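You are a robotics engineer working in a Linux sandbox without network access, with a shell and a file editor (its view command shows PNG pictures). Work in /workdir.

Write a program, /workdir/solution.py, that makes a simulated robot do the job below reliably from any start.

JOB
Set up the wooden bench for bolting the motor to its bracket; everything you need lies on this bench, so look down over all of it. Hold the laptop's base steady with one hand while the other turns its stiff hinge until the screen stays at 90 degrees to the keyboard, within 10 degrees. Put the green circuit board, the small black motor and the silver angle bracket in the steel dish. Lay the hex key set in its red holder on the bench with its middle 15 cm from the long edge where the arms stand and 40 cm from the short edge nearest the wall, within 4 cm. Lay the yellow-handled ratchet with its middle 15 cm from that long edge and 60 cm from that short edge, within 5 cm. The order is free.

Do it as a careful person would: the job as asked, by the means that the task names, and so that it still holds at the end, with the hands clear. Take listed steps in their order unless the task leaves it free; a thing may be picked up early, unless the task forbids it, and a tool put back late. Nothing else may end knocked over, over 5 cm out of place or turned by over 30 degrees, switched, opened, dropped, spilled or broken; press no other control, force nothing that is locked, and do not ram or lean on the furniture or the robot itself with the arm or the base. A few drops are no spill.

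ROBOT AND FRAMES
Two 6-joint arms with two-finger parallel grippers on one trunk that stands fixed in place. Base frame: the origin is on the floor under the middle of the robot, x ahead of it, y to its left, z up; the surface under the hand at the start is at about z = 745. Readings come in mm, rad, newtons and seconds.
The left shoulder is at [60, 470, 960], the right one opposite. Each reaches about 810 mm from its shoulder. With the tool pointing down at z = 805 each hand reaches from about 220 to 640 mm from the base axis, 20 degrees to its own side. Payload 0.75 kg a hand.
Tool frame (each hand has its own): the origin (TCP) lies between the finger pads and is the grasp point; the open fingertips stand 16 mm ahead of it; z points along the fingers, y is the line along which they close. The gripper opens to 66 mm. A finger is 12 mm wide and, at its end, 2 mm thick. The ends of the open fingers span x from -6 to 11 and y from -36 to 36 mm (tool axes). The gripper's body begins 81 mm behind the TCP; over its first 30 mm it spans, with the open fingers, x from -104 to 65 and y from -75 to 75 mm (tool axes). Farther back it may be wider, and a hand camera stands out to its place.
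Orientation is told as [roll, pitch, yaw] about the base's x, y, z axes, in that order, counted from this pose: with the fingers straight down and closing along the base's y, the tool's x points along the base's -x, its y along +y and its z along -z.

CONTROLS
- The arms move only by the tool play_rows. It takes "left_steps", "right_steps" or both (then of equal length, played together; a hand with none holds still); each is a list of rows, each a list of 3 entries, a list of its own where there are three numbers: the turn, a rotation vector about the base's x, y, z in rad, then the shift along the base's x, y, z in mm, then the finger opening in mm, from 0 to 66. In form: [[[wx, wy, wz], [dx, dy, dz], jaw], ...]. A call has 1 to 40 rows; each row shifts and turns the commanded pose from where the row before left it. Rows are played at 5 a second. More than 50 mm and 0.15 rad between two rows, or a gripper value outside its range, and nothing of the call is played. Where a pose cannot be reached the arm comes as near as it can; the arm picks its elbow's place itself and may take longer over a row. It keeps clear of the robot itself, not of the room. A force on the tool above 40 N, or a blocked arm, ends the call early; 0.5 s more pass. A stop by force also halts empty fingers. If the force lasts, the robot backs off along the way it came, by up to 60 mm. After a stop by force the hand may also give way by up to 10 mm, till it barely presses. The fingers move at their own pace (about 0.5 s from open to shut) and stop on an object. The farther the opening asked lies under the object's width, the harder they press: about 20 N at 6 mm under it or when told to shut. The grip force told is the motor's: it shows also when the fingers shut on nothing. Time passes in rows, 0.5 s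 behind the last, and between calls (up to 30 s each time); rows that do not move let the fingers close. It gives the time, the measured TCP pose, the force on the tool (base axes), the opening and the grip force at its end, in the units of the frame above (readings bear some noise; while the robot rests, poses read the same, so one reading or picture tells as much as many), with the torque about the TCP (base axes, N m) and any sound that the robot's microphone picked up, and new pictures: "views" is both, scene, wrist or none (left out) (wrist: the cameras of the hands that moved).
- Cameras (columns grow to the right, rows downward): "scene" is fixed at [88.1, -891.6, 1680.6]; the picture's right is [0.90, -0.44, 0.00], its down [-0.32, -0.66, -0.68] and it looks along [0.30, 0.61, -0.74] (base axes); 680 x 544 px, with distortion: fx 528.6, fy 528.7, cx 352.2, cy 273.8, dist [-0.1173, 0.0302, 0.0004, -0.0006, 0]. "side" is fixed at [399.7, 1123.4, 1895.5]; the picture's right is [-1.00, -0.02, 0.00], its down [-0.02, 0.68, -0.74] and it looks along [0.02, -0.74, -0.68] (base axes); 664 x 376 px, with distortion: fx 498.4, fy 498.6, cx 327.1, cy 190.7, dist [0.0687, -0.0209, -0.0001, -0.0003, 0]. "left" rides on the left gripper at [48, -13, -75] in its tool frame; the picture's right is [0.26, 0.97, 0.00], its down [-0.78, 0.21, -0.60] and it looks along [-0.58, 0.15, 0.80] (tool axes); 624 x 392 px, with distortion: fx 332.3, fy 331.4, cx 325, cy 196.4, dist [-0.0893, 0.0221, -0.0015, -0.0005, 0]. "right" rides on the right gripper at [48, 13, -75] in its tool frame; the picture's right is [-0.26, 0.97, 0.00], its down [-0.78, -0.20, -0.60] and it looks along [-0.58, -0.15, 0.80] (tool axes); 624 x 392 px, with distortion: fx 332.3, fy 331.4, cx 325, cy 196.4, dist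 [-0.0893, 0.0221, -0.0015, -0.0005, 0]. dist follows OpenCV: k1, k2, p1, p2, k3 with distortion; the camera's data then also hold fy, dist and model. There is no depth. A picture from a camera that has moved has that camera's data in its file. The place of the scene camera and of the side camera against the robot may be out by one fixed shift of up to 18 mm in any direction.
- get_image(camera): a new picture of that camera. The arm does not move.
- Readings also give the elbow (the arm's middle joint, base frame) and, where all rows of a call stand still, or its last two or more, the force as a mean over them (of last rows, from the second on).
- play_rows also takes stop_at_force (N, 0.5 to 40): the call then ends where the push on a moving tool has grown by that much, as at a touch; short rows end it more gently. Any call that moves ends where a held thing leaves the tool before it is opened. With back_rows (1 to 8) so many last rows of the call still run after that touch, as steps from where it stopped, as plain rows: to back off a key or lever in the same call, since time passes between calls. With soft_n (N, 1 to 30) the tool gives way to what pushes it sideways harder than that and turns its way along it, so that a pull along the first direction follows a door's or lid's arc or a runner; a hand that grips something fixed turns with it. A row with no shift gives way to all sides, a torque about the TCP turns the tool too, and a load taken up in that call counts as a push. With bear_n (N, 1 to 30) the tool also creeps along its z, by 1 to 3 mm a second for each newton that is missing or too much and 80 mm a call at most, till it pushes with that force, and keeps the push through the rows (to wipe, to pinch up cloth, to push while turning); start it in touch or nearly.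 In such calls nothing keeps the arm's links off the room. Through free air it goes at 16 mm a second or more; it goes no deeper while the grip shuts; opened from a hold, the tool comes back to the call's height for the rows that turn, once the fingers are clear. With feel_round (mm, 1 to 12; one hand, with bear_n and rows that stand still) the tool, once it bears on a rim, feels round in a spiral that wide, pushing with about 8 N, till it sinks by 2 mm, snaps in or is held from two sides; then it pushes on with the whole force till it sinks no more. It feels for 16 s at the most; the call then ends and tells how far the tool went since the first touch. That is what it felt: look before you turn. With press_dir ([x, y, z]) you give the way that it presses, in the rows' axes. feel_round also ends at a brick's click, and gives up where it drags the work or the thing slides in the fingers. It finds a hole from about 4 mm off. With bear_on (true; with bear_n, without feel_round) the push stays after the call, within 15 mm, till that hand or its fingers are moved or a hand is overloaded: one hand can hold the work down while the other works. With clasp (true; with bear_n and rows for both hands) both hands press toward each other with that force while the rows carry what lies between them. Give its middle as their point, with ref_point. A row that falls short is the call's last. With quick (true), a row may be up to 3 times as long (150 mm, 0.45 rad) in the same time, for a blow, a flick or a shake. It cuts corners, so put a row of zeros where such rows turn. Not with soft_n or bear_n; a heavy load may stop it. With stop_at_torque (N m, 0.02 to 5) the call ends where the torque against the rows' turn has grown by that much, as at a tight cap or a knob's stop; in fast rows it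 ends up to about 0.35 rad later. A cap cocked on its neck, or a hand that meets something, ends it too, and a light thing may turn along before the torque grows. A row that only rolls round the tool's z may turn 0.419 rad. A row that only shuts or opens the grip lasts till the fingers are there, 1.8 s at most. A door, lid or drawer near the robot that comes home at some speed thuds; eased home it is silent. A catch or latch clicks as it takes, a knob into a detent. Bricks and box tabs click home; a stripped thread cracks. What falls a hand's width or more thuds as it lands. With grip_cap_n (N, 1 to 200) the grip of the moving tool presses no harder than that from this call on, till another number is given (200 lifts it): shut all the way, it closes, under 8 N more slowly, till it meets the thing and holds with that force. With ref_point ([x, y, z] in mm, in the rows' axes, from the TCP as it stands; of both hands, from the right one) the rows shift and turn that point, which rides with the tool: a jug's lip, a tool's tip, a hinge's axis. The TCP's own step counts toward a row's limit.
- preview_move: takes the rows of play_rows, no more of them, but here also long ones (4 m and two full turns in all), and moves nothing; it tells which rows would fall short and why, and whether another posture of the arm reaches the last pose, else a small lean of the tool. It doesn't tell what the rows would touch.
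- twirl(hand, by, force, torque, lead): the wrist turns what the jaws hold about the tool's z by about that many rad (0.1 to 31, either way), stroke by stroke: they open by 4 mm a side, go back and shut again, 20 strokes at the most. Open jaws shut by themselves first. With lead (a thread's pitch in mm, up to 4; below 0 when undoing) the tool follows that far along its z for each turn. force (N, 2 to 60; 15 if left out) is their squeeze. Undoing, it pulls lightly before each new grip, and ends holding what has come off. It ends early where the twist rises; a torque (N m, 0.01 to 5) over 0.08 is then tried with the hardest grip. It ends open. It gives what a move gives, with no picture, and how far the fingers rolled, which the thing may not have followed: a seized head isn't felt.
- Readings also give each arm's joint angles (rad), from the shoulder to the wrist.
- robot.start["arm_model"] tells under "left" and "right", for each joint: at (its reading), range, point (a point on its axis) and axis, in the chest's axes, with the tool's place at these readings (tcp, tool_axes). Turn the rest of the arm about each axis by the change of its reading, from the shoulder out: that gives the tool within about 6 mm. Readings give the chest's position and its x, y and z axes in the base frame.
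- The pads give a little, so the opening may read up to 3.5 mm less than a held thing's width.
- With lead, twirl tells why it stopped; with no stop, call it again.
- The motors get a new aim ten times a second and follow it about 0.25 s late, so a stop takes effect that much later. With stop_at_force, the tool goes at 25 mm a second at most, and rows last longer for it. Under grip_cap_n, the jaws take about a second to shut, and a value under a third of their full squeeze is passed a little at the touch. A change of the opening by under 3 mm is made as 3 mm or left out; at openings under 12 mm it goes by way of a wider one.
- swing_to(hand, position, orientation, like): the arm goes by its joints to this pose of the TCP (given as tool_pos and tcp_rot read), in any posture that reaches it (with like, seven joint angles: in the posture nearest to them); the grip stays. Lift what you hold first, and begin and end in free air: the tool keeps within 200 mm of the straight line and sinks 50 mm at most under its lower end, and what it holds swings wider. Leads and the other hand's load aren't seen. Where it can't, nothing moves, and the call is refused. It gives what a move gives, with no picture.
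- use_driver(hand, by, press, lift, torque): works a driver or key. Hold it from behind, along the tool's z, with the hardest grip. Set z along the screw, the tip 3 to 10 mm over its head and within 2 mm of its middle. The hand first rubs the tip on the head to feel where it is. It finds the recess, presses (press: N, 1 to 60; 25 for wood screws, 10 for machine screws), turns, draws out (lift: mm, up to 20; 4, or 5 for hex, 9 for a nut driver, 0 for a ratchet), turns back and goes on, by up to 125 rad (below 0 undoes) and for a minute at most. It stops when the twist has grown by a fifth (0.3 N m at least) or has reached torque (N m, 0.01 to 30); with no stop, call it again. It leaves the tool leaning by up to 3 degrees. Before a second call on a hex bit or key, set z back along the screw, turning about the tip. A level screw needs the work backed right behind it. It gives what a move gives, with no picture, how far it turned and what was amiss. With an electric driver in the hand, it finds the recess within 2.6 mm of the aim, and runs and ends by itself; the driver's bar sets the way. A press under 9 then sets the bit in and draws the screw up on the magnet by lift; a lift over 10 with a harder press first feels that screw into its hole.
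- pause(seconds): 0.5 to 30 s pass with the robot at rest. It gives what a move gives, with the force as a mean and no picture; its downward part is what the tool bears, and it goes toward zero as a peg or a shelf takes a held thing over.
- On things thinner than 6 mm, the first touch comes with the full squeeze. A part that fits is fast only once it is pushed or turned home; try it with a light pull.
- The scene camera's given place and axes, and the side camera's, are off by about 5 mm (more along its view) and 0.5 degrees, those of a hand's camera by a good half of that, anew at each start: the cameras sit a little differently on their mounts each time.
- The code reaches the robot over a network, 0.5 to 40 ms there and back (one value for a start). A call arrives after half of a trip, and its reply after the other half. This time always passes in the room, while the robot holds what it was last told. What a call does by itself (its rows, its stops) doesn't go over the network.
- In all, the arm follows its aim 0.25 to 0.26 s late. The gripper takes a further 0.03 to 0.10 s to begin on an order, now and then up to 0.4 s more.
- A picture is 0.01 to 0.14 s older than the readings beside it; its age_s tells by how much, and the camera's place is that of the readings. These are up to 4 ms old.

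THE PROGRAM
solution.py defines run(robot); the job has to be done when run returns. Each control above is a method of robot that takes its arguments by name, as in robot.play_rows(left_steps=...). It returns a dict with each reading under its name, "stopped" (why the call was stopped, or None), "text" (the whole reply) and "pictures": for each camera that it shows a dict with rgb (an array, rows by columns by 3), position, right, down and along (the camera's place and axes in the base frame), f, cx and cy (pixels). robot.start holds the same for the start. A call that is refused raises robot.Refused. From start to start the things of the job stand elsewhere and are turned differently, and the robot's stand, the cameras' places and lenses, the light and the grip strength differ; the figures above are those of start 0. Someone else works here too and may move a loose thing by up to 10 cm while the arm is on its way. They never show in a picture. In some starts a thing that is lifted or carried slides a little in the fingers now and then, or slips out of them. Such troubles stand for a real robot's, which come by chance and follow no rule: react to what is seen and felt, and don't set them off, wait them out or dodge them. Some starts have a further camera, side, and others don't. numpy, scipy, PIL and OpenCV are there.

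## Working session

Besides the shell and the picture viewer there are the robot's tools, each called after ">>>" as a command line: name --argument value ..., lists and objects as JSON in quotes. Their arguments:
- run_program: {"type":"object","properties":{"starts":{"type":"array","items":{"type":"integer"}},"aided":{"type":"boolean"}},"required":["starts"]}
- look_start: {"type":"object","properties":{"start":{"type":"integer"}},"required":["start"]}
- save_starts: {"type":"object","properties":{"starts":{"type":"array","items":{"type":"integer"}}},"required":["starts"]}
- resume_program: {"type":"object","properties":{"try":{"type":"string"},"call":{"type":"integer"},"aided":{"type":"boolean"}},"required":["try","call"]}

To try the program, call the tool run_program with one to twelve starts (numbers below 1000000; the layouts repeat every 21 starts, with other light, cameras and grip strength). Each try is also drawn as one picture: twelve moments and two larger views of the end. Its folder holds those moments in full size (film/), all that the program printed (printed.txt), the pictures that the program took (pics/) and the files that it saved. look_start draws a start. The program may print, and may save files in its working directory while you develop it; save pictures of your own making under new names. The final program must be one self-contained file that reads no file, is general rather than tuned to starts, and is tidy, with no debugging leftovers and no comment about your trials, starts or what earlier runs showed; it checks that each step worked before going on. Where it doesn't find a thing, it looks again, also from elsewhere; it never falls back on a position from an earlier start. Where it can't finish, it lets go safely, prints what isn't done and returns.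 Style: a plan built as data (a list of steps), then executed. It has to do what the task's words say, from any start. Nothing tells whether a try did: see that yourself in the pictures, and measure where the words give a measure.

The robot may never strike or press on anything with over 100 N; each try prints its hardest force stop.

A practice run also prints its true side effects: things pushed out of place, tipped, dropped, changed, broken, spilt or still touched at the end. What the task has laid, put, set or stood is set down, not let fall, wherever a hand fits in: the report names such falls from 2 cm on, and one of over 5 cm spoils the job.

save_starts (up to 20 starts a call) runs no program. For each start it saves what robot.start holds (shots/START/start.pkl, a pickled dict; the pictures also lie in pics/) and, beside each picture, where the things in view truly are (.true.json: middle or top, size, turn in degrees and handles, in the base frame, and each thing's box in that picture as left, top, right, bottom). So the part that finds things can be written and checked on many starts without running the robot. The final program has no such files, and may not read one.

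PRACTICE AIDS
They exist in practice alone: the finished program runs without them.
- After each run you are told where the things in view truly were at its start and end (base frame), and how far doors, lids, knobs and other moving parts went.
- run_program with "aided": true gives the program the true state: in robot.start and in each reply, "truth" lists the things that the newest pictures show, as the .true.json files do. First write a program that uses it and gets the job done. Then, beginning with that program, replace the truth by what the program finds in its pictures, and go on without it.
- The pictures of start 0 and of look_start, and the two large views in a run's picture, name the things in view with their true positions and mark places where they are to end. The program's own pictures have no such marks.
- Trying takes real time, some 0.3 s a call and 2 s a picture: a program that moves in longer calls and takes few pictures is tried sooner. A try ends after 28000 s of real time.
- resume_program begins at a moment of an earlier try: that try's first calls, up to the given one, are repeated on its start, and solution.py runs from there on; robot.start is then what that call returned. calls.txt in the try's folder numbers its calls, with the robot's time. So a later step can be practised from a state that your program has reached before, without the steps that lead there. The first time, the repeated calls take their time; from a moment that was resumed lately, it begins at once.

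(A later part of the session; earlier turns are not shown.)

View /workdir/runs/041_start458/film.png

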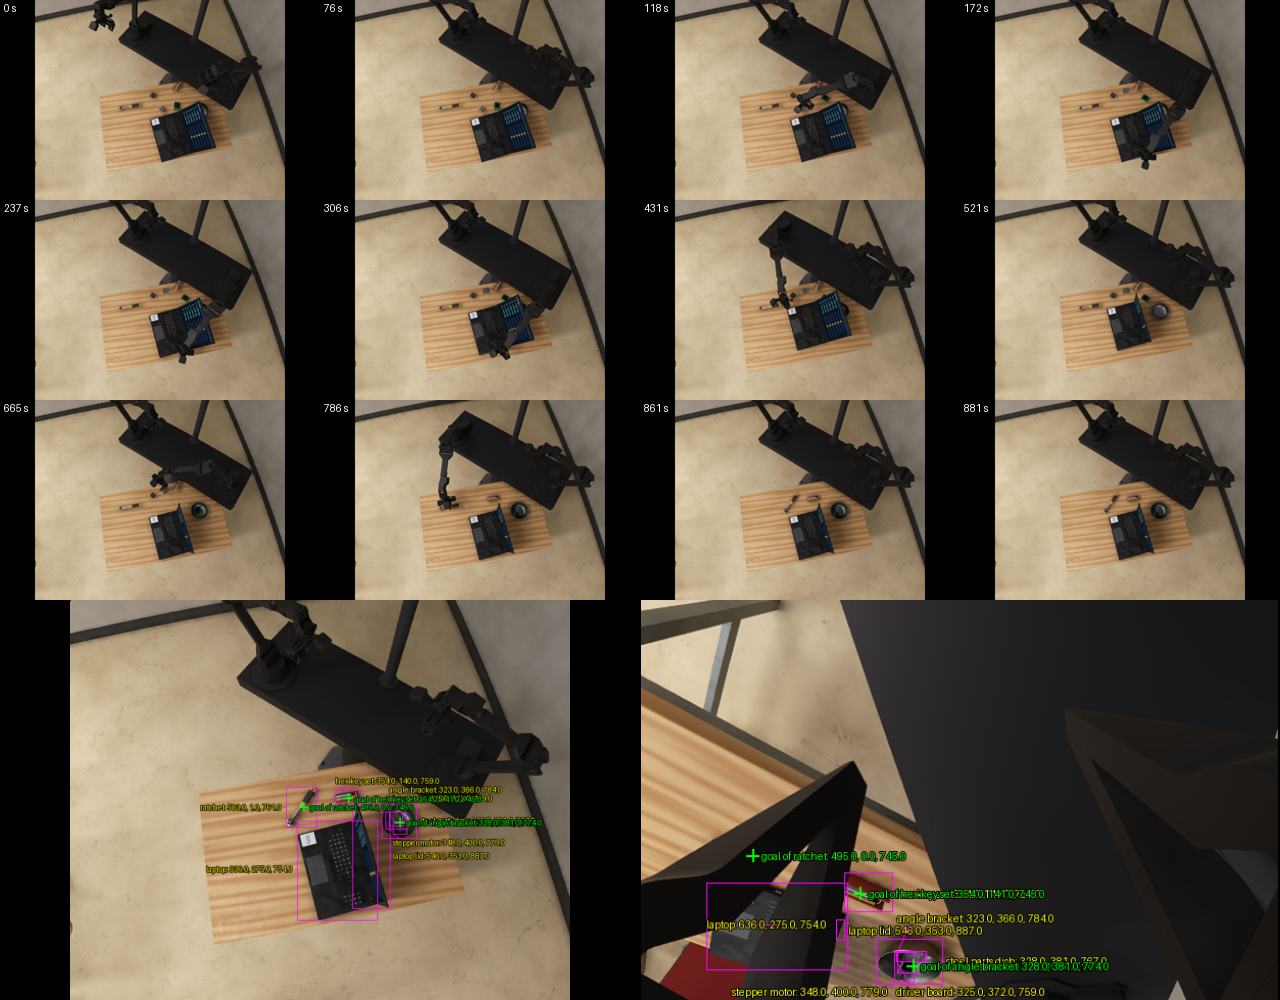

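```bash
cd /workdir; cmp solution.py runs/041_start458/solution.py && cmp solution.py runs/040_start372/solution.py && echo "tested file is in place"; grep -c -i -E "open\(|pickle|truth|imwrite|imread" solution.py
```

```text
tested file is in place
0
```

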